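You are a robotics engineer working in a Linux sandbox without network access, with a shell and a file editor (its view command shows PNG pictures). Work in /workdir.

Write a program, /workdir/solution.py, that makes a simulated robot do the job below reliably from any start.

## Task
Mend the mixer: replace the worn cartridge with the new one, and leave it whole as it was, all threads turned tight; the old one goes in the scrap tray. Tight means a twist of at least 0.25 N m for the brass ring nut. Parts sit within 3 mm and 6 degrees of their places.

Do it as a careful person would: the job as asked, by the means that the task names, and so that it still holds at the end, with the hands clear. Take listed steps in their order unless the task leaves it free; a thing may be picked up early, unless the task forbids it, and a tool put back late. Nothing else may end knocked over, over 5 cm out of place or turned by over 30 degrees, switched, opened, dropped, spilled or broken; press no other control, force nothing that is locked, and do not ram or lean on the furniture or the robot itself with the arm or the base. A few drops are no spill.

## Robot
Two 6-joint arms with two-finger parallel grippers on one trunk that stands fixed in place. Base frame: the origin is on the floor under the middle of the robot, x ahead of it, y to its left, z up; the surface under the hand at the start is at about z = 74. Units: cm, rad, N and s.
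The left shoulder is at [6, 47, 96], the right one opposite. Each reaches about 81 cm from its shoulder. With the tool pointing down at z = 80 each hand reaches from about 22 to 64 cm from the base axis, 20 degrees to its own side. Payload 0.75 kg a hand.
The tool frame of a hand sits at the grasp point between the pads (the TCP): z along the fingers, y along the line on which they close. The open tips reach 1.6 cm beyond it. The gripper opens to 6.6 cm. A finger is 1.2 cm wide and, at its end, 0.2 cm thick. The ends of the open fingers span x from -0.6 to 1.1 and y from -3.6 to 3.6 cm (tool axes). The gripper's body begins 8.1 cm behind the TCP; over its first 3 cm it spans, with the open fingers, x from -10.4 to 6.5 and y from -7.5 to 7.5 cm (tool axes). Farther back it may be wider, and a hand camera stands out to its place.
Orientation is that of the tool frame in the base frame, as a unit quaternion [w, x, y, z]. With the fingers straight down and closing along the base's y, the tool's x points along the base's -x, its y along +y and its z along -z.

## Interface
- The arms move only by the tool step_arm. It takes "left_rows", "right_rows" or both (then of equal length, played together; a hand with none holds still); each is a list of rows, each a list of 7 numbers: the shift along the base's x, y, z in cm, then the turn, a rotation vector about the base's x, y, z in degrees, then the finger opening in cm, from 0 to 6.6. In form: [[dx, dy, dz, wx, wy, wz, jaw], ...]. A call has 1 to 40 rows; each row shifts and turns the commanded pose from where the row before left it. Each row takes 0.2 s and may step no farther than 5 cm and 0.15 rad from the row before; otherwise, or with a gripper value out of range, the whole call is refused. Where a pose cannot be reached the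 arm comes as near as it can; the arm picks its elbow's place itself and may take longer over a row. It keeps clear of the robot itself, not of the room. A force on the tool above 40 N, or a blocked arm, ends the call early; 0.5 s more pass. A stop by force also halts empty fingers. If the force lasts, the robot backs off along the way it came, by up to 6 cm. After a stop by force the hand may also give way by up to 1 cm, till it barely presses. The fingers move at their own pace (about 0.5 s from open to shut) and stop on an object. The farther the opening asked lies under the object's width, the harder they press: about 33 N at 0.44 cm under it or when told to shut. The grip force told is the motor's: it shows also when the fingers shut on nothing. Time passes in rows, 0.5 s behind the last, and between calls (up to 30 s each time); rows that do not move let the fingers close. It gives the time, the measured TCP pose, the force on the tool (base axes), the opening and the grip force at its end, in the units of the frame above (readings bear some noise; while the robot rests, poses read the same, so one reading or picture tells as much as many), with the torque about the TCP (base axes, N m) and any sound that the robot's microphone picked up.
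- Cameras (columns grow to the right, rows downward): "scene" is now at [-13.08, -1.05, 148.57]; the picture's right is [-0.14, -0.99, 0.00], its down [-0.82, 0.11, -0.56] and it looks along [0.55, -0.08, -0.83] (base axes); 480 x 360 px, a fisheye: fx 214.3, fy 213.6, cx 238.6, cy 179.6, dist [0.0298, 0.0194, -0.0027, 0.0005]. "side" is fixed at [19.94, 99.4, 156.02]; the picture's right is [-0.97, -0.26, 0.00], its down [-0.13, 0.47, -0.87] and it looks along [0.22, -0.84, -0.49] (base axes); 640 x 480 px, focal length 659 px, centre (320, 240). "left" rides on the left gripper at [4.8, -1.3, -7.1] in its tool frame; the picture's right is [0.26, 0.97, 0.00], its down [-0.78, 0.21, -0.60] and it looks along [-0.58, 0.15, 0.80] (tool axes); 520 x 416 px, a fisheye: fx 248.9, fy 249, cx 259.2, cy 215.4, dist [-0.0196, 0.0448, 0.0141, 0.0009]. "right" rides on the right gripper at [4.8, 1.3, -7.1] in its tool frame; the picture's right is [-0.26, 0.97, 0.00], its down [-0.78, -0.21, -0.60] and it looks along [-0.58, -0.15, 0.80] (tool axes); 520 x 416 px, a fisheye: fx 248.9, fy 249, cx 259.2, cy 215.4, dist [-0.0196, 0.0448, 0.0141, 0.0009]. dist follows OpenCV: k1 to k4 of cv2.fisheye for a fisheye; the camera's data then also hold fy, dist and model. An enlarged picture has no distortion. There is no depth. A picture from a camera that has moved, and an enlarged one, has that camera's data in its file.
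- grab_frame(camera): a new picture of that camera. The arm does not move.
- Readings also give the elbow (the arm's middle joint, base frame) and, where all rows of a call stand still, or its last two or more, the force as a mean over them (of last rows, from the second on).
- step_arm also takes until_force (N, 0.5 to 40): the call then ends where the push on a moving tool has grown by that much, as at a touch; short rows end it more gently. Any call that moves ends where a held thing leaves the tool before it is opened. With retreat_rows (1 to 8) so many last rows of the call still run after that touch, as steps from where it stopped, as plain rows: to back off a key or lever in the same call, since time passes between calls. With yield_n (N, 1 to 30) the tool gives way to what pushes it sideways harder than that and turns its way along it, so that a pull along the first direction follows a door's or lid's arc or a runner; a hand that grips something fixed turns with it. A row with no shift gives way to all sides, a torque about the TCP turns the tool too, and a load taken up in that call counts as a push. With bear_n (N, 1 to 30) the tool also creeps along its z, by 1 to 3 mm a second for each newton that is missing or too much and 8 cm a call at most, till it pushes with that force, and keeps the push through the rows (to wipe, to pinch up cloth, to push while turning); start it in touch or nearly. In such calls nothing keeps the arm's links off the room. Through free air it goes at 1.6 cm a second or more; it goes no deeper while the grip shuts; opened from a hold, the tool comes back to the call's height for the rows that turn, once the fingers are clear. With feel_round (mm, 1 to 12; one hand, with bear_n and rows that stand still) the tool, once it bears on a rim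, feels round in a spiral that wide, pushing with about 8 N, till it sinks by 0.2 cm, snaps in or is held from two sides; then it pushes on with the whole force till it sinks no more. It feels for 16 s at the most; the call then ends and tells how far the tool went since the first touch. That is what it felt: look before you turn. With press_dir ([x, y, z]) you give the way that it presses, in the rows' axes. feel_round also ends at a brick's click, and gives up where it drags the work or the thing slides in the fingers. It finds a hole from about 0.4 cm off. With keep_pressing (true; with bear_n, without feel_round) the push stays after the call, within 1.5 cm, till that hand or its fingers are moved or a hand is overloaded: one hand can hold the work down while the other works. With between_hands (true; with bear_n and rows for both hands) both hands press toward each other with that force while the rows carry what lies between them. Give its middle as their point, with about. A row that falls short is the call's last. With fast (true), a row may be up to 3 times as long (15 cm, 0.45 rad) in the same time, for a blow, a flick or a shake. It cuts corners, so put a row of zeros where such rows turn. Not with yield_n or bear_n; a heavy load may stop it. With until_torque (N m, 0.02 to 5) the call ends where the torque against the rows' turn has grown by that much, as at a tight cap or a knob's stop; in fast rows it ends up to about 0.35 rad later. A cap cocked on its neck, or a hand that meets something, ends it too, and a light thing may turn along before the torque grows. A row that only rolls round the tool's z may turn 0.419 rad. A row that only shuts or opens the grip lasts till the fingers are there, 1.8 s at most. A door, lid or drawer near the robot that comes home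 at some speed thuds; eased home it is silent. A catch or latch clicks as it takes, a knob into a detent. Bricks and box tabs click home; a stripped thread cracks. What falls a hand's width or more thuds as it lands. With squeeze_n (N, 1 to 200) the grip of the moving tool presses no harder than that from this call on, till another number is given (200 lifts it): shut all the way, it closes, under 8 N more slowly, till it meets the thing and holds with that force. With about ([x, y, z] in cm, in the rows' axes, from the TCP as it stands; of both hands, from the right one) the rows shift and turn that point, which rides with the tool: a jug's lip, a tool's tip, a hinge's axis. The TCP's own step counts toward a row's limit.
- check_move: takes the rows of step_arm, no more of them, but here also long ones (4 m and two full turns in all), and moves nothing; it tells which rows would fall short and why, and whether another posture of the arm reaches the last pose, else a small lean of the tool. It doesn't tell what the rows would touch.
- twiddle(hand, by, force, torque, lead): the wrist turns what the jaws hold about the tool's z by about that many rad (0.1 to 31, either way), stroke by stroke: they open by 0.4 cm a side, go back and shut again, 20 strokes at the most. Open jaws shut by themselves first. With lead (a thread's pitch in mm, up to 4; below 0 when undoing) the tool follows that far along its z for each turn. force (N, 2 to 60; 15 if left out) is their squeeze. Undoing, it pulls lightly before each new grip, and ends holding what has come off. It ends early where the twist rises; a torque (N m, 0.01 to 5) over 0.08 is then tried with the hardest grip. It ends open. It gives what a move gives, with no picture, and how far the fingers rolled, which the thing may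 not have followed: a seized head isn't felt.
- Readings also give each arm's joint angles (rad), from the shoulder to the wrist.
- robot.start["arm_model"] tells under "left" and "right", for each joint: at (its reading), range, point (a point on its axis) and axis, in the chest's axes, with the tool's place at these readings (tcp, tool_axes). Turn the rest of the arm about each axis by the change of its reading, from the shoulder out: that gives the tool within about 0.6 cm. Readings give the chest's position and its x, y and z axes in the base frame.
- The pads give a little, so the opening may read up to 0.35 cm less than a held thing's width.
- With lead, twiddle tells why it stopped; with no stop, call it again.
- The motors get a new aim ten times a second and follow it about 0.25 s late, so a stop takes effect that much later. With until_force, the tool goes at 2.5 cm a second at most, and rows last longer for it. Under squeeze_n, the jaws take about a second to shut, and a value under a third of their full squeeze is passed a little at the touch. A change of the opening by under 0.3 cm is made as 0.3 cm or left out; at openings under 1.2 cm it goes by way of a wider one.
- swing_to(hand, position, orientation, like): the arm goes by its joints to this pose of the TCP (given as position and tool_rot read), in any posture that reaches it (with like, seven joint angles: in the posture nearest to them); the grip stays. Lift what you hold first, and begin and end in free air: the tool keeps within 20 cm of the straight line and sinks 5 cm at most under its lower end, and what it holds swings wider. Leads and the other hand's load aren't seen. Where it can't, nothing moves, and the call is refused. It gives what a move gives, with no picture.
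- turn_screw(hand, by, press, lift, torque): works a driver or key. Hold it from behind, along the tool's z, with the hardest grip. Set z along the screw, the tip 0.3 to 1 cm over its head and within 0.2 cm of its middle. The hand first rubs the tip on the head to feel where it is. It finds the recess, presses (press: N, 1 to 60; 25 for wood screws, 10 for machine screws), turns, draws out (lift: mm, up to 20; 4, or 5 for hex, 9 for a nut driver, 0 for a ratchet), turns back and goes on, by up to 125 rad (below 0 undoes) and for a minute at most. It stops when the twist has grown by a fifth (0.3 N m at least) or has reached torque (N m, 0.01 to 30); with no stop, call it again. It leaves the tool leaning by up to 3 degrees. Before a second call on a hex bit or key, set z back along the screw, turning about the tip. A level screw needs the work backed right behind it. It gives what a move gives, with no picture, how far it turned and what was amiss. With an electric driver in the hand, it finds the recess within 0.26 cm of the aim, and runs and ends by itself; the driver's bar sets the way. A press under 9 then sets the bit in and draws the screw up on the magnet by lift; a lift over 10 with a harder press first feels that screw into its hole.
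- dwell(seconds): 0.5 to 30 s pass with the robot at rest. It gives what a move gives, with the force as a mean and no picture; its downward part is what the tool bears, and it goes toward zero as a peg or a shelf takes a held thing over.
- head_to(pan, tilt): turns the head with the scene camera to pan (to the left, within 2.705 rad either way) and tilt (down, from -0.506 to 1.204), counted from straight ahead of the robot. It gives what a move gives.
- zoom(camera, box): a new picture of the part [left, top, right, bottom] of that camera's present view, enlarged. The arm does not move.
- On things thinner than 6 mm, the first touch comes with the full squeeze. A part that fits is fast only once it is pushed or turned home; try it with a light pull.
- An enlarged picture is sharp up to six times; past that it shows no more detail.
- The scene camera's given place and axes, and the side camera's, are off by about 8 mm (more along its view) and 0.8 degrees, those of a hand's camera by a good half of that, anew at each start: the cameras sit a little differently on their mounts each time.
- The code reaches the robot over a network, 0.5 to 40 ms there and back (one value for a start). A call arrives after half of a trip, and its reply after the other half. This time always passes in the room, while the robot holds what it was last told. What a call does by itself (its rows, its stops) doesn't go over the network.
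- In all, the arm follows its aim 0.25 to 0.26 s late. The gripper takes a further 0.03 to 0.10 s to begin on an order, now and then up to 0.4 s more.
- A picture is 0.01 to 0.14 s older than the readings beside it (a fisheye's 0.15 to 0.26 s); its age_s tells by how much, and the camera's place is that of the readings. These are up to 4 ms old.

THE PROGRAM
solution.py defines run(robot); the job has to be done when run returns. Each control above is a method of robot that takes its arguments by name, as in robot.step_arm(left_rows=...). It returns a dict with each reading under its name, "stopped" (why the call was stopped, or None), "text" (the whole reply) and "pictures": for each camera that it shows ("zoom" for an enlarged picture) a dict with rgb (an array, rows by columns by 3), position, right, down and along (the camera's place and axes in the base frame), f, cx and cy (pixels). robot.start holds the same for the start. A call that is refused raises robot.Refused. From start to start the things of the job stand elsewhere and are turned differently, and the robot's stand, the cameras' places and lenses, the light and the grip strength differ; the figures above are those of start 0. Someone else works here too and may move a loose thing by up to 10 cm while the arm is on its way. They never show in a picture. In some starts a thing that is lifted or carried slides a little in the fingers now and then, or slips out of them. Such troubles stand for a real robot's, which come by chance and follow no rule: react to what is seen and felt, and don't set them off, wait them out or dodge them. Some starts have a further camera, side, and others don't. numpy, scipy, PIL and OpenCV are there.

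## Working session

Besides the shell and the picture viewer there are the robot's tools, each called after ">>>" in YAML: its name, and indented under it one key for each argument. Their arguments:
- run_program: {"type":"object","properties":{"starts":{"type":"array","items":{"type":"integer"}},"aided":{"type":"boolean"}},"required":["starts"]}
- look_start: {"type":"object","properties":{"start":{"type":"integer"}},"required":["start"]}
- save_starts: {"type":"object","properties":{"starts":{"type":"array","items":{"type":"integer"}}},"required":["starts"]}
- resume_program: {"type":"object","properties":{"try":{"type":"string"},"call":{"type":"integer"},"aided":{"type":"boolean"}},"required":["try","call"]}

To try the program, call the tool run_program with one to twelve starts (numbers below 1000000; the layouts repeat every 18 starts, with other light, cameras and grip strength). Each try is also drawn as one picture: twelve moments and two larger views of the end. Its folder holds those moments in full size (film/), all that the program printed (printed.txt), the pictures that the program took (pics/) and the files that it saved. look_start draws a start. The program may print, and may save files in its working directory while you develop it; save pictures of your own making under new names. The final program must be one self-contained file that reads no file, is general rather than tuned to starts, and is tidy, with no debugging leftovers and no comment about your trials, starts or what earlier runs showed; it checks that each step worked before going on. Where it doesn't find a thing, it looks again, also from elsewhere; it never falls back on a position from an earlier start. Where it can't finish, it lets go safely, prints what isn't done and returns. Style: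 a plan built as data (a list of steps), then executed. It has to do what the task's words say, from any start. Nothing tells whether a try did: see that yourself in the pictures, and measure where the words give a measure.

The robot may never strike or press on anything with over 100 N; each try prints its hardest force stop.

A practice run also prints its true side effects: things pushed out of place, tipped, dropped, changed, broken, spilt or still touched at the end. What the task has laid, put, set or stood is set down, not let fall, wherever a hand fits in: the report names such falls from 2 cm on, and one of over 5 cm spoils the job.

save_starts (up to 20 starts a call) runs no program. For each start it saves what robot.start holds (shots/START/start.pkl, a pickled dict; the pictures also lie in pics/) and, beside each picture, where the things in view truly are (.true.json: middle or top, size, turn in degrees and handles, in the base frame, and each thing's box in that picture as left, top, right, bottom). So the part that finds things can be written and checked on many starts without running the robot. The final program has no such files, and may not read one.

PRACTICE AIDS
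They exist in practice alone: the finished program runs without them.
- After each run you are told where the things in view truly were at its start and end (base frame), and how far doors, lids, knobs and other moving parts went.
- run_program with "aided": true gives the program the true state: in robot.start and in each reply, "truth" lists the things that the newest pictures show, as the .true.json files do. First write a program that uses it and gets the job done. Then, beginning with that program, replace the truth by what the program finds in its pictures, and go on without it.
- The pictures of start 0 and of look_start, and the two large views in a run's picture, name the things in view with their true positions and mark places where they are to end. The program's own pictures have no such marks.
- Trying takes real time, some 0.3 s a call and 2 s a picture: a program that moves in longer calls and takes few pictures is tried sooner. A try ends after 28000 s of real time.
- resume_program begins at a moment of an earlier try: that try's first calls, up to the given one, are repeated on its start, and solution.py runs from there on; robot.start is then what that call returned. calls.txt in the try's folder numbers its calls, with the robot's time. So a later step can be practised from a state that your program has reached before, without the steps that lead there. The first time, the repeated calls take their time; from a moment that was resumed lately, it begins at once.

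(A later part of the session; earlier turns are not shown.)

```bash
cd /workdir && ls -la . src dev && wc -l src/*.py && cat build.sh
```

```text
.:
total 144
drwxr-xr-x  9 agent agent  4096 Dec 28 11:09 .
drwxr-xr-x 22 root  root   4096 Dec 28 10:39 ..
drwxr-xr-x  2 agent agent  4096 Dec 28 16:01 __pycache__
-rwxr-xr-x  1 agent agent    92 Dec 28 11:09 build.sh
drwxr-xr-x  2 agent agent  4096 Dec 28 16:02 dev
-rw-r--r--  1 agent agent   683 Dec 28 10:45 mont.py
drwxr-xr-x  2 agent agent  4096 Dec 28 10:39 pics
drwxr-xr-x 92 agent agent  4096 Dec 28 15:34 runs
drwxr-xr-x 20 agent agent  4096 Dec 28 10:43 shots
-rw-r--r--  1 agent agent 92841 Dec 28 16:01 solution.py
drwxr-xr-x  2 agent agent  4096 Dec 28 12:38 src
drwxr-xr-x  3 agent agent  4096 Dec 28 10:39 start0

dev:
total 248
drwxr-xr-x 2 agent agent 4096 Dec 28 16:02 .
drwxr-xr-x 9 agent agent 4096 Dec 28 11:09 ..
-rw-r--r-- 1 agent agent  988 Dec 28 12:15 G.json
-rw-r--r-- 1 agent agent 1286 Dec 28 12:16 G2.json
-rw-r--r-- 1 agent agent 3659 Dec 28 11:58 aid.py
-rw-r--r-- 1 agent agent 1728 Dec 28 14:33 b2.py
-rw-r--r-- 1 agent agent 1207 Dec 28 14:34 b3.py
-rw-r--r-- 1 agent agent 1068 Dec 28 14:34 b4.py
-rw-r--r-- 1 agent agent 5183 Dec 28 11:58 ba.py
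-rw-r--r-- 1 agent agent 2785 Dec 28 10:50 ba1.py
-rw-r--r-- 1 agent agent 3277 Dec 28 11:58 ba_m.py
-rw-r--r-- 1 agent agent 2372 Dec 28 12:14 ba_m2.py
-rw-r--r-- 1 agent agent 1067 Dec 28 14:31 bias.py
-rw-r--r-- 1 agent agent 8888 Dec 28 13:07 borders.pkl
-rw-r--r-- 1 agent agent 1739 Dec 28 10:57 cal1.py
-rw-r--r-- 1 agent agent 1929 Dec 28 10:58 cal2.py
-rw-r--r-- 1 agent agent  716 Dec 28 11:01 cal3.py
-rw-r--r-- 1 agent agent 2087 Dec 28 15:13 drop.py
-rw-r--r-- 1 agent agent 4997 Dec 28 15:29 dry.py
-rwxr-xr-x 1 agent agent  502 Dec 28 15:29 dry2.sh
-rw-r--r-- 1 agent agent 1129 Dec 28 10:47 e1.py
-rw-r--r-- 1 agent agent 1862 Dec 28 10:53 e2.py
-rw-r--r-- 1 agent agent 1102 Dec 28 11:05 e3.py
-rw-r--r-- 1 agent agent 1485 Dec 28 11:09 e4.py
-rw-r--r-- 1 agent agent  929 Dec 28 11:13 e5.py
-rw-r--r-- 1 agent agent  375 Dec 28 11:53 e6.py
-rw-r--r-- 1 agent agent  569 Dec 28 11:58 e7.py
-rw-r--r-- 1 agent agent  915 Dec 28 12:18 e8.py
-rw-r--r-- 1 agent agent  168 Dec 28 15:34 ed.py
-rw-r--r-- 1 agent agent 1536 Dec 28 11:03 fing1.py
-rw-r--r-- 1 agent agent 2153 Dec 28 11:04 fing2.py
-rw-r--r-- 1 agent agent 1003 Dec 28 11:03 fing3.py
-rw-r--r-- 1 agent agent  834 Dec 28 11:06 fr1.py
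-rw-r--r-- 1 agent agent  788 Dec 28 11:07 fr2.py
-rw-r--r-- 1 agent agent 2434 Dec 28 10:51 geo1.py
-rw-r--r-- 1 agent agent 1289 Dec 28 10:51 geo2.py
-rw-r--r-- 1 agent agent 3337 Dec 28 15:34 h1.py
-rw-r--r-- 1 agent agent  731 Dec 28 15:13 inject.py
-rw-r--r-- 1 agent agent 1004 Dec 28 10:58 kin.py
-rw-r--r-- 1 agent agent  646 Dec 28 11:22 lg.py
-rw-r--r-- 1 agent agent 3188 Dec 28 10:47 lib0.py
-rw-r--r-- 1 agent agent  535 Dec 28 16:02 lie.py
-rw-r--r-- 1 agent agent  160 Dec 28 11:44 lt.sh
-rw-r--r-- 1 agent agent 1327 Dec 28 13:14 off.py
-rw-r--r-- 1 agent agent  843 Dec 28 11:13 ortho.py
-rw-r--r-- 1 agent agent 1077 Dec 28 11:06 plot.py
-rw-r--r-- 1 agent agent  736 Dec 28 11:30 plotrec.py
-rwxr-xr-x 1 agent agent  664 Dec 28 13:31 s.sh
-rw-r--r-- 1 agent agent  349 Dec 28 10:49 s1.py
-rw-r--r-- 1 agent agent 1194 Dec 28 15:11 shares.py
-rw-r--r-- 1 agent agent  963 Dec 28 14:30 slides.py
-rw-r--r-- 1 agent agent 7291 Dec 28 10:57 track.py
-rw-r--r-- 1 agent agent 1783 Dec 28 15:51 under.py
-rw-r--r-- 1 agent agent 3443 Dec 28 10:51 vis0.py
-rw-r--r-- 1 agent agent 7480 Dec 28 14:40 wrap.py
-rw-r--r-- 1 agent agent 2348 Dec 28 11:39 x0.py

src:
total 108
drwxr-xr-x 2 agent agent  4096 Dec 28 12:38 .
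drwxr-xr-x 9 agent agent  4096 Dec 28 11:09 ..
-rw-r--r-- 1 agent agent  3507 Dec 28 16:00 a_math.py
-rw-r--r-- 1 agent agent 14524 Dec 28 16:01 b_vision.py
-rw-r--r-- 1 agent agent 10889 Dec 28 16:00 c_shapes.py
-rw-r--r-- 1 agent agent  7963 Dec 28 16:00 cc_find.py
-rw-r--r-- 1 agent agent 18530 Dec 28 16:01 d_arm.py
-rw-r--r-- 1 agent agent 11911 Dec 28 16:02 e_bench.py
-rw-r--r-- 1 agent agent 25786 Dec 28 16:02 f_job.py
  134 src/a_math.py
  283 src/b_vision.py
  222 src/c_shapes.py
  148 src/cc_find.py
  381 src/d_arm.py
  229 src/e_bench.py
  576 src/f_job.py
 1973 total
#!/bin/bash
cd /workdir; cat src/*.py "$@" > solution.py; python3 -m py_compile solution.py
```

```bash
cd /workdir && cat src/a_math.py src/b_vision.py
```

```text
import heapq
from dataclasses import dataclass, replace
from functools import lru_cache, partial

import cv2
import numpy as np
from scipy.spatial.transform import Rotation

inv, norm = np.linalg.inv, np.linalg.norm
UP = np.array([0.0, 0.0, 1.0])
RNG = np.random.default_rng(0)


class Trouble(Exception):
    """A step did not work."""


# ---------------------------------------------------------------- geometry

def unit(v):
    return v / (norm(v, axis=-1, keepdims=True) + 1e-12)


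def frame(rot=np.eye(3), at=(0, 0, 0)):
    pose = np.eye(4)
    pose[:3, :3], pose[:3, 3] = rot, at
    return pose


def turn(vector):
    return Rotation.from_rotvec(vector).as_matrix()


def turn_of(rot):
    return Rotation.from_matrix(rot).as_rotvec()


def twist(step):
    return frame(turn(step[3:]), step[:3])


def untwist(pose):
    return np.r_[pose[:3, 3], turn_of(pose[:3, :3])]


def shift(x=0.0, y=0.0, z=0.0):
    return frame(at=(x, y, z))


def spin(degrees):
    return frame(turn(UP * np.radians(degrees)))


def apply(pose, points):
    return np.asarray(points, float) @ pose[:3, :3].T + pose[:3, 3]


def adjoint(pose):
    rot, both = pose[:3, :3], np.zeros((6, 6))
    both[:3, :3] = both[3:, 3:] = rot
    both[:3, 3:] = np.cross(pose[:3, 3], rot.T).T
    return both


def spread(cm, degrees):
    """Covariance of a pose from its deviations along and about three axes."""
    return np.diag(np.r_[np.ones(3) * cm, np.radians(np.ones(3) * degrees)] ** 2)


def carry(cov, pose):
    return adjoint(pose) @ cov @ adjoint(pose).T


def squared_up(axes):
    u, _, v = np.linalg.svd(np.array(axes, float).T)
    return u @ v


def heading(pose):
    return np.degrees(np.arctan2(pose[..., 1, 0], pose[..., 0, 0]))


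def lean(pose):
    return np.degrees(np.arccos(np.clip(pose[..., 2, 2], -1, 1)))


def wrap(degrees, period=360):
    return (degrees + period / 2) % period - period / 2


def upright(at, yaw=0.0):
    return shift(*at) @ spin(yaw)


def pitch(degrees):
    return frame(turn([0, np.radians(degrees), 0]))


def bank(degrees):
    return frame(turn([np.radians(degrees), 0, 0]))


def apart(one, other):
    """The distance and the angle between two poses."""
    step = untwist(inv(one) @ other)
    return norm(step[:3]), np.degrees(norm(step[3:]))


def between(poses, cm):
    """Poses along the straight lines through the given ones, without the first."""
    for last, pose in zip(poses, poses[1:]):
        step, swing = pose[:3, 3] - last[:3, 3], turn_of(pose[:3, :3] @ last[:3, :3].T)
        count = int(max(norm(step) / cm, norm(swing) / 0.13)) + 1
        for part in np.arange(1, count + 1) / count:
            yield frame(turn(swing * part) @ last[:3, :3], last[:3, 3] + step * part)


def cheapest_way(cost, first, last):
    """The cells of a grid from first to last, going on to the next column, up or down; None if all ways are barred."""
    queue, done = [(0.0, [first])], set()
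    while queue:
        total, way = heapq.heappop(queue)
        if way[-1] == last:
            return way
        if way[-1] not in done:
            done.add(way[-1])
            for on, up in ((1, 0), (1, 1), (1, -1), (0, 1), (0, -1)):
                cell = way[-1][0] + on, way[-1][1] + up
                if cell[0] <= last[0] and cost(*cell) < np.inf:
                    heapq.heappush(queue, (total + np.hypot(on, up) * cost(*cell), way + [cell]))
    return None


DOWN = frame(np.diag([-1.0, 1.0, -1.0]))     # the tool pointing down, its camera looking along x


# ---------------------------------------------------------------- pictures

class View:
    """A picture with its lens; points are in the camera's own axes."""

    def __init__(self, picture):
        self.rgb = picture["rgb"]
        self.size = np.array(self.rgb.shape[1::-1])
        self.focal = np.array([picture["f"], picture.get("fy", picture["f"])], float)
        self.centre = np.array([picture["cx"], picture["cy"]]) - 0.5
        self.dist = picture["dist"] if picture.get("model") == "fisheye" else None
        self.told = frame(squared_up([picture[k] for k in ("right", "down", "along")]), picture["position"])
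        self.pose = self.told
        self.log = cv2.GaussianBlur(np.log(self.rgb.astype(np.float32) + 25), (0, 0), 0.6)
        self.rim = np.zeros(self.rgb.shape[:2], bool)
        if self.dist is not None:
            black = cv2.erode((self.rgb.max(2) < 8).astype(np.uint8), np.ones((5, 5)))
            rows, cols = np.indices(black.shape)
            black[np.hypot(cols - self.centre[0], rows - self.centre[1]) < 0.45 * self.size[0]] = 0
            self.rim = cv2.dilate(black, np.ones((15, 15))) > 0
        self.hidden = self.rim

    def bend(self, angle):
        return angle * np.polyval(np.r_[self.dist[::-1], 1], angle * angle)

    def pixels(self, points):
        if self.dist is None:
            return self.centre + self.focal * points[..., :2] / np.maximum(points[..., 2:], 1e-2)
        off = norm(points[..., :2], axis=-1, keepdims=True) + 1e-9
        angle = np.minimum(np.arctan2(off, points[..., 2:]), 1.6)
        return self.centre + self.focal * points[..., :2] / off * self.bend(angle)

    def rays(self, pixels):
        flat = (np.asarray(pixels, float) - self.centre) / self.focal
        if self.dist is None:
            return unit(np.concatenate([flat, np.ones_like(flat[..., :1])], -1))
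        off, angles = norm(flat, axis=-1, keepdims=True) + 1e-9, np.linspace(0, 1.6, 800)
        angle = np.interp(off, np.maximum.accumulate(self.bend(angles)), angles)
        return np.concatenate([flat / off * np.sin(angle), np.cos(angle)], -1)

    def project(self, points):
        return self.pixels(apply(inv(self.pose), points))

    def on_plane(self, pixels, z):
        rays, eye = self.rays(pixels) @ self.pose[:3, :3].T, self.pose[:3, 3]
        return eye + rays * (z - eye[2]) / np.minimum(rays[..., 2:], -1e-3)

    def shows(self, pixels):
        inside = ((pixels > 2) & (pixels < self.size - 3)).all(-1)
        at = np.clip(np.round(pixels), 0, self.size - 1).astype(int)
        return inside & ~self.hidden[at[..., 1], at[..., 0]]

    def sample(self, image, pixels):
        pixels = pixels.astype(np.float32)
        return cv2.remap(image, pixels[..., 0], pixels[..., 1], cv2.INTER_LINEAR, borderMode=cv2.BORDER_REPLICATE)

    def box(self, points, least):
        """A square of the picture round these points, at least so many pixels wide."""
        pixels = self.project(points) + 0.5
        half = np.clip(np.ptp(pixels, axis=0).max() / 2, least / 2, self.size.min() / 2)
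        middle = np.clip((pixels.min(0) + pixels.max(0)) / 2, half, self.size - half)
        return [int(edge) for edge in (*middle - half, *middle + half)]

    def hide_part(self, part, pose):
        for points in part.skin(0.15):
            self.hide(apply(inv(self.pose) @ pose, points), 2)

    def hide(self, points, margin):
        """Leave out the convex outline of these points (camera's axes) from now on."""
        hull = cv2.convexHull(np.clip(self.pixels(points), -3000, 3000).round().astype(np.int32))
        mask = cv2.fillConvexPoly(np.zeros(self.hidden.shape, np.uint8), hull, 1)
        self.hidden = self.hidden | (cv2.polylines(mask, [hull], True, 1, 2 * margin) > 0)


# ---------------------------------------------------------------- fitting outlines
# A shape is a function of the eye's place. It gives its visible edges as (points, directions, kind).
# Each edge runs counter-clockwise round its inside as the eye sees it; kind tells what the inside is.

def line(a, b, count):
    a, b = np.array(a, float), np.array(b, float)
    return a + (b - a) * (np.arange(count)[:, None] + 0.5) / count, np.tile(unit(b - a), (count, 1))


def arc(radius, z, middle, half, count):
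    angle = middle + half * (2 * (np.arange(count) + 0.5) / count - 1)
    cos, sin = np.cos(angle), np.sin(angle)
    return np.c_[radius * cos, radius * sin, np.full(count, z)], np.c_[-sin, cos, 0 * cos]


def flanks(a, b, radius, eye, count):
    """The two outlines of a round bar from a to b."""
    a, b = np.array(a, float), np.array(b, float)
    along = unit(b - a)
    toward = eye - a - along * ((eye - a) @ along)
    cos = min(radius / norm(toward), 1.0)
    mid, side = radius * cos * unit(toward), radius * np.sqrt(1 - cos ** 2) * np.cross(along, unit(toward))
    return [line(a + mid + side, b + mid + side, count), line(b + mid - side, a + mid - side, count)]


def behind_bar(points, eye, a, b, radius):
    a, b = np.array(a, float), np.array(b, float)
    along, start, way = unit(b - a), points - a, eye - points
    z, dz = start @ along, way @ along + 1e-9
    start, way = start - np.outer(z, along), way - np.outer(dz, along)
    aa, bb = (way * way).sum(1) + 1e-12, (start * way).sum(1)
    disc = bb * bb - aa * ((start * start).sum(1) - radius ** 2)
    root, ends = np.sqrt(np.maximum(disc, 0)), np.sort([-z / dz, (norm(b - a) - z) / dz], axis=0)
    first = np.maximum(np.maximum((-bb - root) / aa, ends[0]), 0)
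    return (disc > 0) & (np.minimum(np.minimum((root - bb) / aa, ends[1]), 1) > first)


def unhidden(edges, eye, bars):
    left = []
    for points, directions, kind in edges:
        free = np.ones(len(points), bool)
        for bar in bars:
            free &= ~behind_bar(points, eye, *bar)
        left.append((points[free], directions[free], kind))
    return left


KINDS = {"dark": (0.33, 0.33, 0.33), "light": (-0.33, -0.33, -0.33), "blue": (0.6, 0.0, -0.6),
         "red": (-0.8, 0.8, 0.0), "brass": (-0.4, -0.5, 0.9), "grey": (0.9, 0.0, -0.9)}


def edge_strength(slopes, kind):
    if kind == "any":
        return norm(slopes, axis=-1) / 1.73
    return np.maximum(slopes @ np.array(KINDS[kind], np.float32), 0)


def pixel_rates(view, pose, points):
    """Pixels of points, and how they move with a twist of the pose."""
    pixels, rates = view.pixels(apply(pose, points)), np.empty((len(points), 2, 6))
    for k, axis in enumerate(np.eye(3) * 1e-4):
        rates[:, :, k] = view.pixels(apply(pose, points + axis)) - pixels
        rates[:, :, k + 3] = view.pixels(apply(pose, points + np.cross(axis, points))) - pixels
    return pixels, rates * 1e4


class Probe:
    """The edge strengths across a shape's outline, up to some pixels to each side."""

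    def __init__(self, view, pose, shape, reach):
        edges = [edge for edge in shape(inv(pose)[:3, 3]) if len(edge[0])]
        points, directions = (np.vstack([edge[k] for edge in edges] + [np.zeros((1, 3))]) for k in (0, 1))
        kinds = np.array([kind for some, _, kind in edges for _ in some] + [""])
        pixels, rates = pixel_rates(view, pose, points)
        along = unit(np.einsum("nij,nj->ni", rates[:, :, :3], directions))
        across = np.c_[-along[:, 1], along[:, 0]]
        steps = np.arange(-reach - 1, reach + 1.01, 0.5)
        spots = pixels[:, None] + steps[:, None] * across[:, None]
        colours = sum(view.sample(view.log, spots + k * along[:, None]) for k in range(-2, 3)) / 5
        slopes = colours[:, 2:] - colours[:, :-2]
        strength = np.zeros(slopes.shape[:2])
        for kind in set(kinds) - {""}:
            strength[kinds == kind] = edge_strength(slopes[kinds == kind], kind)
        strength *= view.shows(spots[:, 1:-1])
        seen = view.shows(pixels) & (kinds != "")
        self.pixels, self.across, self.steps = pixels[seen], across[seen], steps[1:-1]
        self.rates, self.strength = np.einsum("ni,nik->nk", across, rates)[seen], strength[seen]
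        self.peaks, mid = np.zeros_like(self.strength), self.strength[:, 1:-1]
        self.peaks[:, 1:-1] = mid * (mid >= self.strength[:, :-2]) * (mid > self.strength[:, 2:])
        self.count = int(seen.sum())


CLEAR = 0.28        # a thing is there if this share of its outline lies on edges


def clearness(strength, level=0.04):
    return strength ** 2 / (strength ** 2 + level ** 2)


def likely_poses(view, guess, cov, shape):
    """A few poses near the guess at which many edges of the picture lie on the outline."""
    probe = Probe(view, guess, shape, 1)
    if probe.count < 8:
        return [guess]
    play = np.sqrt(np.einsum("ni,ij,nj->n", probe.rates, cov, probe.rates))
    probe = Probe(view, guess, shape, np.clip(np.ceil(3 * np.percentile(play, 90)), 4, 70))
    values, vectors = np.linalg.eigh(cov)
    scale = vectors * np.sqrt(np.maximum(values, 0))
    rates, clear, rows = probe.rates @ scale, clearness(probe.peaks), np.arange(probe.count)
    metric = rates.T @ rates / probe.count + 1e-9 * np.eye(6)
    trials, width = np.vstack([np.zeros(6), 1.2 * RNG.normal(size=(2500, 6))]), max(0.3 * np.median(play), 1.0)
    while True:
        half = int(6 * width)
        padded, merit = np.pad(clear, ((0, 0), (half, half))), np.zeros_like(clear)
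        for k in range(2 * half + 1):
            merit = np.maximum(merit, padded[:, k:k + clear.shape[1]] * np.exp(-(k - half) ** 2 / (8 * width ** 2)))
        merit[:, [0, -1]] = 0
        stride = 1.5 * np.linalg.cholesky(inv(6 * metric / width ** 2 + 4 * np.eye(6)))
        for _ in range(4):
            at = np.clip(np.round((trials @ rates.T - probe.steps[0]) * 2).astype(int), 0, clear.shape[1] - 1)
            ranked = trials[np.argsort(0.5 * (trials ** 2).sum(1) - merit[rows, at].sum(1))[:400]]
            apart, free, best = ranked @ np.linalg.cholesky(metric), np.ones(len(ranked), bool), []
            while free.any() and len(best) < 20:
                best.append(np.argmax(free))
                free &= norm(apart - apart[best[-1]], axis=1) > width
            best = ranked[best]
            trials = np.vstack([best, np.repeat(best, 40, 0) + RNG.normal(size=(40 * len(best), 6)) @ stride.T])
        if width <= 1.0:
            return [guess @ twist(scale @ trial) for trial in best[:4]]
        width = max(width / 2, 1.0)


class Fit:
    """A shape's pose in the camera's axes, drawn to the nearest edges of the picture."""

    def __init__(self, view, pose, guess, cov, shape):
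        self.pose, self.info, self.score, self.share, self.count = pose, np.zeros((6, 6)), 0.0, 0.0, 0
        self.cov = cov
        prior = inv(cov)
        for reach in (3, 2, 2, 1.5):
            probe = Probe(view, self.pose, shape, 3)
            if probe.count < 6:
                return
            merit = clearness(probe.peaks, 0.06) * np.exp(-(probe.steps / reach) ** 2)
            rows, at = np.arange(probe.count), np.clip(merit.argmax(1), 1, len(probe.steps) - 2)
            a, b, c = (probe.strength[rows, at + k] for k in (-1, 0, 1))
            offsets = probe.steps[at] + np.clip(0.25 * (a - c) / np.minimum(a - 2 * b + c, -1e-9), -0.3, 0.3)
            clear = (merit.max(1) > 0.02) * clearness(b)
            strayed, step = untwist(inv(guess) @ self.pose), np.zeros(6)
            for _ in range(5):
                misses = offsets - probe.rates @ step
                weighted = probe.rates.T * clear / (1 + (misses / (0.3 * reach)) ** 2) ** 2 / 0.8 ** 2
                step = np.linalg.solve(weighted @ probe.rates + prior, weighted @ offsets - prior @ strayed)
            self.pose = self.pose @ twist(step)
        self.info, self.count = weighted @ probe.rates, probe.count
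        self.cov = inv(self.info + prior)
        self.pixels, self.matches = probe.pixels, clear * np.exp(-0.5 * (misses / 0.6) ** 2)
        strayed = untwist(inv(guess) @ self.pose)
        self.score, self.share = self.matches.sum() - 0.5 * strayed @ prior @ strayed, self.matches.mean()


def fit(view, guess, cov, shape):
    fits = [Fit(view, pose, guess, cov, shape) for pose in likely_poses(view, guess, cov, shape)]
    return max(fits, key=lambda one: one.score)


def best_fit(view, guesses, cov, shape):
    return max((fit(view, guess, cov, shape) for guess in guesses), key=lambda one: one.score)


class EdgeMaps:
    """For eight directions, where a picture has an edge that runs across them; for matching outlines roughly."""

    def __init__(self, view, slack, reach):
        slopes = np.stack(np.gradient(cv2.GaussianBlur(view.log, (0, 0), 1.0), axis=(1, 0)), -1)
        whole, self.view, self.reach, self.maps = norm(slopes, axis=(2, 3)) + 1e-9, view, reach, []
        for angle in np.arange(8) * np.pi / 8:
            across = norm(slopes @ [np.cos(angle), np.sin(angle)], axis=-1)
            clear = (clearness(across, 0.035) * (across / whole) ** 8 * ~view.hidden).astype(np.float32)
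            clear = cv2.GaussianBlur(cv2.dilate(clear, np.ones((slack, slack))), (0, 0), slack / 3)
            self.maps.append(np.pad(clear, reach))

    def match(self, pose, shape):
        """How well a shape's outline matches when slid across the picture, and its pose where it does best."""
        view, size = self.view, 2 * self.reach + 1
        points, directions = (np.vstack([edge[k] for edge in shape(inv(pose)[:3, 3])]) for k in (0, 1))
        pixels = view.pixels(apply(pose, points))
        along = view.pixels(apply(pose, points + 0.01 * directions)) - pixels
        ways = np.round(np.arctan2(along[:, 0], -along[:, 1]) * 8 / np.pi).astype(int) % 8
        total = np.zeros((size, size), np.float32)
        for (x, y), way in zip(np.clip(pixels.round(), 0, view.size - 1).astype(int), ways):
            total += self.maps[way][y:y + size, x:x + size]
        slide = np.array(np.unravel_index(total.argmax(), total.shape))[::-1] - self.reach
        ray = view.rays(view.pixels(pose[:3, 3]) + slide)
        return total.max() / len(points), frame(pose[:3, :3], ray * pose[2, 3] / ray[2])


def pinned(view, guess, cov, points, pixels, slack):
    """The guess and its covariance, given that these points show at these pixels."""
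    pose = guess
    for _ in range(5):
        seen, rates = pixel_rates(view, pose, points)
        rates = rates.reshape(-1, 6) / slack
        narrowed = inv(inv(cov) + rates.T @ rates)
        pull = rates.T @ (pixels - seen).ravel() / slack - inv(cov) @ untwist(inv(guess) @ pose)
        pose = pose @ twist(narrowed @ pull)
    return pose, narrowed
```

```bash
cd /workdir && cat src/c_shapes.py src/cc_find.py
```

```text
# ---------------------------------------------------------------- the things (cm)
# The mixer's axes stand on the table under its body, x along the spout. A part's axes stand at its foot.

TABLE = 74.0
BLOCK = (4.99, 7.495, 4.43)
SPOUT = ((0, 0, 6.373), (18.5, 0, 13.094))
LEVER_ARM = np.array([[2.3, 0, 2.03], [8.58, 0, 3.3]])
DOTS = np.array([[0, -0.7, 2.53], [0, 0.7, 2.53]])
LUGS = np.array([[-1.68, 0, 2.9], [1.68, 0, 2.9]])
PITCH = 0.15
THREAD = 3 * PITCH      # how far the ring nut rises till it is free
TRAY_FLOOR = 0.4
BLUE, RED, YELLOW, LIGHT = np.array([[-1, 0, 1], [1, -1.6, 0.6], [-0.3, 1.3, -1], [0.33, 0.33, 0.33]], np.float32)


def ring(radius, z, count, kind="any"):
    return *arc(radius, z, 0, np.pi, count), kind


def near_rim(radius, z, eye, count, kind="any"):
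    return *arc(radius, z, np.arctan2(eye[1], eye[0]), 1.4, count), kind


def foot_rim(radius, z, eye, count):
    return near_rim(radius, z, eye, count) if eye[2] > z else ring(radius, z, 2 * count)


def walls(radius, low, high, eye, count):
    return [(*flank, "any") for flank in flanks((0, 0, low), (0, 0, high), radius, eye, count)]


def rim_bars(x, y, z, radius):
    corners = [(x, -y, z), (x, y, z), (-x, y, z), (-x, -y, z)]
    return [(corners[k], corners[(k + 1) % 4], radius) for k in range(4)]


def oblong(x, y, z, counts):
    return [(*line(a, b, counts[k % 2]), "any") for k, (a, b, _) in enumerate(rim_bars(x, y, z, 0))]


def post(radius, low, high):
    return (0, 0, low), (0, 0, high), radius


def mixer_edges(eye):
    a, b = np.array(SPOUT)
    return [*oblong(*BLOCK, (26, 18)), near_rim(2.911, 4.96, eye, 24, "light"), *walls(2.6, 5.5, 11, eye, 10),
            *[(*flank, "any") for flank in flanks(a + 0.19 * (b - a), a + 0.84 * (b - a), 1.091, eye, 24)],
            ring(2.6, 11.2, 48), near_rim(1.845, 11.2, eye, 16), *walls(1.845, 11.4, 13, eye, 4),
            ring(1.845, 13.2, 36), ring(1.639, 13.2, 36)]


def cartridge_edges(eye):
    edges = [foot_rim(1.5, 0.1, eye, 20), *walls(1.5, 0.2, 3.3, eye, 12), ring(1.5, 3.43, 32), ring(1.418, 3.595, 32),
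             near_rim(1.05, 3.595, eye, 12), *walls(1.05, 3.9, 4.8, eye, 4), ring(1.05, 4.883, 28), ring(0.95, 5.0, 28),
             *oblong(0.441, 0.441, 6.745, (7, 7))]
    edges += [edge for edge in oblong(0.46, 0.46, 5.03, (7, 7)) if (eye - edge[0][0]) @ np.cross(edge[1][0], UP) > 0]
    for x in (1, -1):
        edges.append((*line((1.81 * x, -0.16, 3.27), (1.81 * x, 0.16, 3.27), 3), "any"))
        for y in (1, -1):
            edges += [(*line(a, b, count), "any") for a, b, count in (
                ((0.436 * x, 0.436 * y, 5.1), (0.436 * x, 0.436 * y, 6.6), 6),
                ((1.53 * x, 0.205 * y, 3.27), (1.78 * x, 0.205 * y, 3.27), 2),
                ((1.81 * x, 0.205 * y, 3.22), (1.81 * x, 0.205 * y, 2.44), 3))]
    return edges


def nut_edges(eye):
    return [ring(2.155, 1.99, 48), ring(2.215, 1.92, 48), ring(1.107, 1.99, 40), foot_rim(2.19, 0, eye, 20)]


def dome_edges(eye):
    return [ring(1.132, 4.0, 50), near_rim(2.604, 3.134, eye, 30), foot_rim(2.6, 0.05, eye, 20),
            *walls(2.6, 0.2, 3.0, eye, 6)]


def lever_edges(eye):
    edges = [ring(2.096, 2.3, 48), ring(1.9, 2.505, 40), foot_rim(2.096, 0, eye, 20), *walls(2.096, 0.2, 2.1, eye, 5)]
    for dot, kind in zip(DOTS, ("red", "blue")):
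        points, directions, _ = ring(0.297, 0, 14)
        edges.append((points + dot, directions, kind))
    return edges


def cup_edges(radius, height, rings, eye):
    """A cup's wall, and the rings in it that show from below; the first of them is its mouth."""
    edges = walls(radius, 0.2, height, eye, 6)
    for inner, z in rings if eye[2] < 0 else ():
        points, directions, kind = ring(inner, z, 36)
        seen = norm((points + (eye - points) * z / (z - eye[2]))[:, :2], axis=1) < rings[0][0] + 0.01
        edges.append((points[seen], directions[seen], kind))
    return edges


def arm_edges(eye):
    """The lever's flat arm, and the square hole under its hub."""
    (a, b), edges = LEVER_ARM, []
    along, wide = unit(b - a), np.array([0, 1.0, 0])
    thick, side, end = np.cross(along, wide), unit(np.cross(along, eye - a)), unit(np.cross(wide, eye - b))
    for out in (side, -side):
        off = 0.53 * np.sign(out @ wide) * wide + 0.11 * np.sign(out @ thick) * thick + 0.24 * out
        edges.append((*line(a + off, b + off - 0.3 * along, 20), "any"))
    end *= np.sign(end @ along)
    tip = b + 0.11 * np.sign(end @ thick) * thick + 0.24 * (end - along)
    edges.append((*line(tip - 0.5 * wide, tip + 0.5 * wide, 5), "any"))
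    return unhidden(edges, eye, [post(2.04, 0, 2.25)]) + (oblong(0.48, 0.48, 0, (4, 4)) if eye[2] < 0 else [])


def tray_edges(eye):
    edges = []
    for points, directions, _ in oblong(5.4, 4.4, 0, (20, 24)):
        far = (eye - points[0]) @ np.cross(directions[0], UP) < 0
        edges.append((points[2:-2] + UP * (2.4 if far else 0.1), directions[2:-2], "red"))
    return edges


@dataclass(eq=False)
class Part:
    name: str
    edges: object           # its outline, as a function of the eye's place
    bars: list              # round bars that fill it
    home: float = 0.0       # height of its foot in the whole mixer
    meets: float = 0.0      # height above home at which it first meets the mixer
    play: float = 0.0       # how far off the axis it may be there
    top: float = 0.0        # height above the foot at which it is pressed home
    grip: float = 0.0       # height above the foot at which the hand takes it
    width: float = 0.0      # its width there
    period: int = 0         # degrees after which it is the same again; 0 if it is round
    yaws: tuple = (0,)      # turns to try in looking for it
    patch: tuple = ()       # its colour: a tint, least and most excess over the table's, height, outer and inner radius
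    lies: tuple = ()        # the ways it may lie after a fall: degrees about its x, then about y
    pinches: tuple = ()     # where to pick it up then, leaving its grip free: the pads' pose, and its width there
    more: object = None     # further edges that help to tell how it lies

    def shape(self, eye):
        return unhidden(self.edges(eye), eye, self.bars)

    def any_way(self, eye):
        return self.shape(eye) + (self.more(eye) if self.more else [])

    def laid(self, lie):
        """Its pose when it lies in this way on a spot."""
        pose = pitch(lie[1]) @ bank(lie[0]) @ shift(z=-self.bars[0][1][2] / 2)
        return shift(z=-apply(pose, self.skin(0.05)[0])[:, 2].min()) @ pose

    def skin(self, wider=0.0):
        """Points on the surface of each of its bars."""
        skins = []
        for a, b, radius in self.bars:
            a, b = np.array(a, float), np.array(b, float)
            side = unit(np.cross(b - a, [0.3, 1, 0]))
            rim = ring(radius + wider, 0, 4 + int(4 * radius))[0][:, :2] @ [side, np.cross(unit(b - a), side)]
            skins.append((np.linspace(a, b, int(norm(b - a) / 1.8) + 2)[:, None] + rim).reshape(-1, 3))
        return skins


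MIXER = Part("mixer", mixer_edges, [post(2.55, 4.5, 11.15), post(1.8, 11.15, 13.1), (*SPOUT, 1.05),
                                    *rim_bars(4.6, 7.1, 3.9, 0.4), ((0, -10, 0), (0, 10, 0), 1.0)])
NEW = Part("new cartridge", cartridge_edges, [post(1.47, 0, 3.4), post(1.0, 3.4, 4.85), post(0.5, 4.85, 6.7)],
           home=10.2, meets=3.0, play=0.09, grip=5.5, width=2.1, period=180, yaws=(0, 45),
           patch=(BLUE, 0.65, 3, 3.0, 1.3, -1), lies=((0, 0), (90, 0)), pinches=((shift(z=1.3), 3.0),))
WORN = replace(NEW, name="worn cartridge", patch=(BLUE, 0.12, 0.65, 3.0, 1.3, -1))
CUP_LIES = ((0, 0), (0, 16), (90, 0), (180, 0))
NUT = Part("ring nut", nut_edges, [post(2.13, 0, 1.88)],
           home=12.2, meets=2.6, play=0.15, grip=2.05, width=4.45,
           patch=(YELLOW, 0.2, 3, 1.9, 2.1, 1.2), lies=CUP_LIES, pinches=((shift(z=0.8), 4.45),),
           more=partial(cup_edges, 2.2, 1.8, ((1.99, 0), (1.11, 1.7), (1.21, 1.6))))
DOME = Part("dome cover", dome_edges, [post(2.55, -0.05, 3.0), post(1.9, 3.0, 3.6)],
            home=11.2, meets=3.0, play=0.1, top=4.0, grip=2.2, width=5.2,
            patch=(BLUE, 0.15, 0.65, 3.8, 2.1, 1.2), lies=CUP_LIES, pinches=((shift(z=1.5), 5.2),),
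            more=partial(cup_edges, 2.6, 3.0, ((2.46, 0), (2.35, 0.08), (2.33, 3.08), (1.14, 3.87))))
LEVER = Part("lever", lever_edges, [post(2.04, 0, 2.25), (*LEVER_ARM, 0.8)],
             home=15.57, meets=1.4, play=0.08, top=2.5, grip=2.0, width=4.2, period=360,
             lies=((0, 0), (0, 187), (90, 9), (-90, 9)), more=arm_edges,
             pinches=((shift(4.2, 0, 2.15), 1.55), (shift(4.6, 0, 2.5) @ pitch(-11.4) @ bank(90), 0.7)))
TRAY = Part("scrap tray", tray_edges, rim_bars(5.1, 4.1, 2.0, 0.25),
            period=180, yaws=(0, 45, 90, 135), patch=(RED, 0.3, 3, 1.2, 5.0, -1))


def mixer_shape(heights, doubtful=None):
    """The mixer with parts at these heights. A cartridge has play in it, so its own edges are left out."""
    bars = MIXER.bars[:3] + [(a + UP * z, b + UP * z, r) for part, z in heights.items() for a, b, r in part.bars]

    def shape(eye):
        edges = mixer_edges(eye)
        for part, z in heights.items():
            if part not in (WORN, NEW, doubtful):
                edges += [(points + UP * z, *rest) for points, *rest in part.edges(eye - UP * z)]
        return unhidden(edges, eye, bars)
    return shape


def seated_shape(part):
    """What shows of a part in the mixer."""
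    bars = [(a - UP * part.home, b - UP * part.home, radius) for a, b, radius in MIXER.bars[:2]]
    return lambda eye: unhidden(part.shape(eye), eye, bars)


def finger_shape(gap):
    edges = []
    for side in (1, -1):
        near, far = np.array([0.861, side * gap / 2, 1.6]), np.array([-0.101, side * gap / 2, 1.6])
        outer = near + [0, side * 0.234, 0]
        out, back = np.array([0.208, side * 0.413, -1]), np.array([-0.356, side * 0.098, -1])
        for points, directions in (line(outer + 0.15 * out, outer + 2.2 * out, 14),
                                   line(far + 5 * back, far + 0.2 * back, 20),
                                   line(0.85 * far + 0.15 * near, 0.15 * far + 0.85 * near, 6)):
            edges.append((points, -side * directions, "dark"))
    return lambda eye: edges


def finger_hulls(gap):
    wedge = np.array([[0.86, 0, 1.6], [-0.1, 0, 1.6], [0.86, 0.24, 1.6], [-0.1, 0.24, 1.6], [-3.2, 0.85, -7],
                      [1.9, 0.5, -3.4], [1.9, 2.3, -3.4], [1.9, 2.4, -7]])
    knuckle = np.array([[x, y, z] for x, z in ((1.6, -2.5), (2.6, -3.2), (3.1, -4.3), (2.8, -6.3), (0, -6.3))
                        for y in (0.5, 2.5)])
    for side in (1, -1):
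        for part in (wedge, knuckle):
            part = (part + [0, gap / 2, 0]) * [1, side, 1]
            yield np.vstack([part * k + part[:, None] * (1 - k) for k in (0, 0.25, 0.5)]).reshape(-1, 3)


# ---------------------------------------------------------------- finding things by their colour

class Chart:
    """A picture laid flat on a level plane, as a square of cells."""

    def __init__(self, view, middle, half, cell):
        steps, self.cell = np.arange(-half, half + cell / 2, cell), cell
        self.points = np.stack(np.meshgrid(steps, steps, [0.0], indexing="ij"), -1)[:, :, 0] + middle
        pixels = view.project(self.points)
        self.seen, self.log = view.shows(pixels), view.sample(view.log, pixels)

    def disc(self, outer, inner=-1.0):
        steps = np.arange(-int(outer / self.cell), int(outer / self.cell) + 1) * self.cell
        off = np.hypot(*np.meshgrid(steps, steps))
        return ((off <= outer) & (off >= inner)).astype(np.uint8)

    def mean(self, tint, outer, inner=-1.0):
        """A tint's mean over a disc or ring round each cell; not a number where little of that is seen."""
        kernel, seen = self.disc(outer, inner).astype(np.float32), self.seen.astype(np.float32)
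        total, share = (cv2.filter2D(a, -1, kernel / kernel.sum()) for a in (self.log @ tint * seen, seen))
        return np.where(share > 0.45, total / np.maximum(share, 0.45), np.nan)

    def peaks(self, merit, least, apart, count):
        merit, found = np.nan_to_num(merit, nan=-9), []
        while len(found) < count and merit.max() > least:
            at = np.unravel_index(merit.argmax(), merit.shape)
            found.append((merit[at], self.points[at]))
            merit[norm(self.points - self.points[at], axis=-1) < apart] = -9
        return found

    def patches(self, mask, thinnest):
        """The joined areas of a mask, without what is thinner than so many cm; the largest first."""
        mask = cv2.morphologyEx((mask & self.seen).astype(np.uint8), cv2.MORPH_OPEN, self.disc(thinnest / 2))
        count, labels = cv2.connectedComponents(mask)
        return sorted((labels == k for k in range(1, count)), key=lambda patch: -patch.sum())


def lever_guesses(view, middle, half):
    """Poses of a lever standing at the height of middle, by its red and its blue dot."""
    chart = Chart(view, middle + UP * DOTS[0, 2], half, 0.1)
    dull = np.nanpercentile(chart.mean(LIGHT, 1.0), 70) - chart.mean(LIGHT, 0.9, 0.45)
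    red, blue = (np.minimum(chart.mean(tint, 0.25) - chart.mean(tint, 0.9, 0.45), dull + 0.1) for tint in (RED, BLUE))
    pairs = [(one * other, a, b) for one, a in chart.peaks(red, 0.12, 0.7, 25)
             for other, b in chart.peaks(np.where(abs(norm(chart.points - a, axis=-1) - 1.42) < 0.3, blue, 0), 0.12, 1, 1)]
    return [upright((a + b) / 2 - UP * DOTS[0, 2], np.degrees(np.arctan2(*(b - a)[1::-1])) - 90)
            for _, a, b in sorted(pairs, key=lambda pair: -pair[0])[:3]]


def guesses(view, part, middle, half):
    """Poses on the table at which a part's colours show, within half cm of middle."""
    if part is LEVER:
        return lever_guesses(view, middle, half)
    tint, least, most, height, outer, inner = part.patch
    chart = Chart(view, middle + UP * height, half, max(outer / 12, half / 100, 0.2))
    merit = chart.mean(tint, outer, inner)
    if np.isnan(merit).all():
        return []
    merit = np.minimum(merit - np.nanmedian(merit), np.fmin(merit - chart.mean(tint, outer + 4, outer + 1.5) + 0.1, 9))
    return [upright(at - UP * height) for level, at in chart.peaks(merit, least, 2 * outer + 1, 10) if level < most]


def any_lie(view, part, at, levels):
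    """The best fit of a part that lies any way near a point, at one of these heights above the table."""
    scale, fits = view.focal[0] / norm(view.pose[:3, 3] - at), []
    maps, cov = EdgeMaps(view, int(0.3 * scale), int(1.7 * scale)), spread(0.35, (6, 6, 12 if part.period else 0.1))
    for level, lie in ((level, lie) for level in levels for lie in part.lies):
        yaws = range(0, 360, 10 if lie[0] == 90 or part is LEVER else 45 if lie[1] or part.period else 360)
        spots = [(at[0] + x, at[1] + y, TABLE + level) for x in (-3, 0, 3) for y in (-3, 0, 3) if level < 8 or x == y == 0]
        laid = part.laid(lie)
        rough = [maps.match(inv(view.pose) @ upright(spot, yaw) @ laid, part.any_way) for spot in spots for yaw in yaws]
        fits += [fit(view, pose, cov, part.any_way) for _, pose in sorted(rough, key=lambda one: -one[0])[:4]]
    return max(fits, key=lambda one: one.score - 0.3 * one.count - 50 * (one.count < 30))


def right_colour(view, found, part):
    """Tells the two cartridges apart."""
    pixels = view.pixels(apply(found.pose, np.outer(np.linspace(1, 4.2, 5), UP)))
    return part not in (NEW, WORN) or (np.median(view.sample(view.log, pixels[None]) @ BLUE) > 0.27) == (part is NEW)


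def closer(camera, view, part, rough, shape=None):
    """A part's fit in an enlarged picture, after a rough one in the view."""
    pose = view.pose @ rough.pose
    close = camera.enlarge(apply(pose, np.vstack(part.skin(0.7))))
    guess, cov = inv(close.pose) @ pose, 6 * rough.cov + spread(0.04, (0.4, 0.4, 4 if part.period else 0.1))
    found = fit(close, guess, cov, shape or part.shape)
    found.share = (found.share + rough.share) / 2
    return close, found


def lugs_sorted_out(view, found):
    """A cartridge's fit or the one a quarter turn on, whichever has the lugs right."""
    def merit(one):
        return one.score + 5 * np.mean(view.sample(view.log, view.pixels(apply(one.pose, LUGS))[None]) @ BLUE)
    cov, turned = spread(0.05, 1.0), found.pose @ spin(90)
    return max((Fit(view, pose, pose, cov, NEW.shape) for pose in (found.pose, turned)), key=merit)


def stood(view, pose):
    """A pose in the camera's axes, slid along the line of sight and set upright on the table."""
    return upright(view.on_plane(view.pixels(pose[:3, 3]), TABLE), heading(view.pose @ pose))


def nearest_border(view, start, way, swing, stretch, tint):
    """The nearest long straight edge on the table at which a tint jumps, going from a point roughly a given way.

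    It is looked for within stretch to the sides. The result stands on it, with x pointing on.
    """
    out, found = np.arange(5, 46, 0.3), []
    grid = np.stack(np.meshgrid(out, np.arange(*stretch), [0.0], indexing="ij"), -1)[:, :, 0]
    for angle in way + np.arange(-swing, swing + 0.1, 1.0):
        pixels = view.project(apply(upright(start, angle), grid))
        values = view.sample(view.log, pixels) @ tint
        jump = (values[4:] - values[:-4]) * view.shows(pixels[2:-2])
        level = np.percentile(np.lib.stride_tricks.sliding_window_view(jump, 26, axis=1), 25, axis=-1).max(1)
        found += [(out[k + 2], np.clip(jump[k], 0, 2).mean(), angle) for k in np.flatnonzero(level > 1)]
    if not found:
        return None
    off, _, angle = max((one for one in found if one[0] < min(found)[0] + 2), key=lambda one: one[1])
    return upright(start, angle) @ shift(off)


WORKPLACE = np.array([46, 0, TABLE]), 42       # the middle and half width of the table's near part


class Head:
    """The scene camera, turned to the table."""

    def __init__(self, robot):
        self.robot = robot
        robot.head_to(pan=0, tilt=0.95)
        robot.dwell(seconds=0.6)
        self.wide = View(robot.grab_frame(camera="scene")["pictures"]["scene"])
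        self.first = self.look(*WORKPLACE)

    def enlarge(self, points):
        return View(self.robot.zoom(camera="scene", box=self.wide.box(points, 60))["pictures"]["zoom"])

    def look(self, middle, half):
        return self.enlarge(middle + half * np.array([[x, y, 0] for x in (-1, 1) for y in (-1, 0, 1)]))

    def changes(self, view):
        """The points at which a new view of the workplace differs from the first one; the plainest first."""
        before, now = (Chart(one, WORKPLACE[0] + 1.5 * UP, WORKPLACE[1], 0.3) for one in (self.first, view))
        now.log = np.minimum(abs(now.log - before.log), 0.5)
        return [at for _, at in now.peaks(now.mean(LIGHT, 1.5), 0.07, 5, 12)]
```

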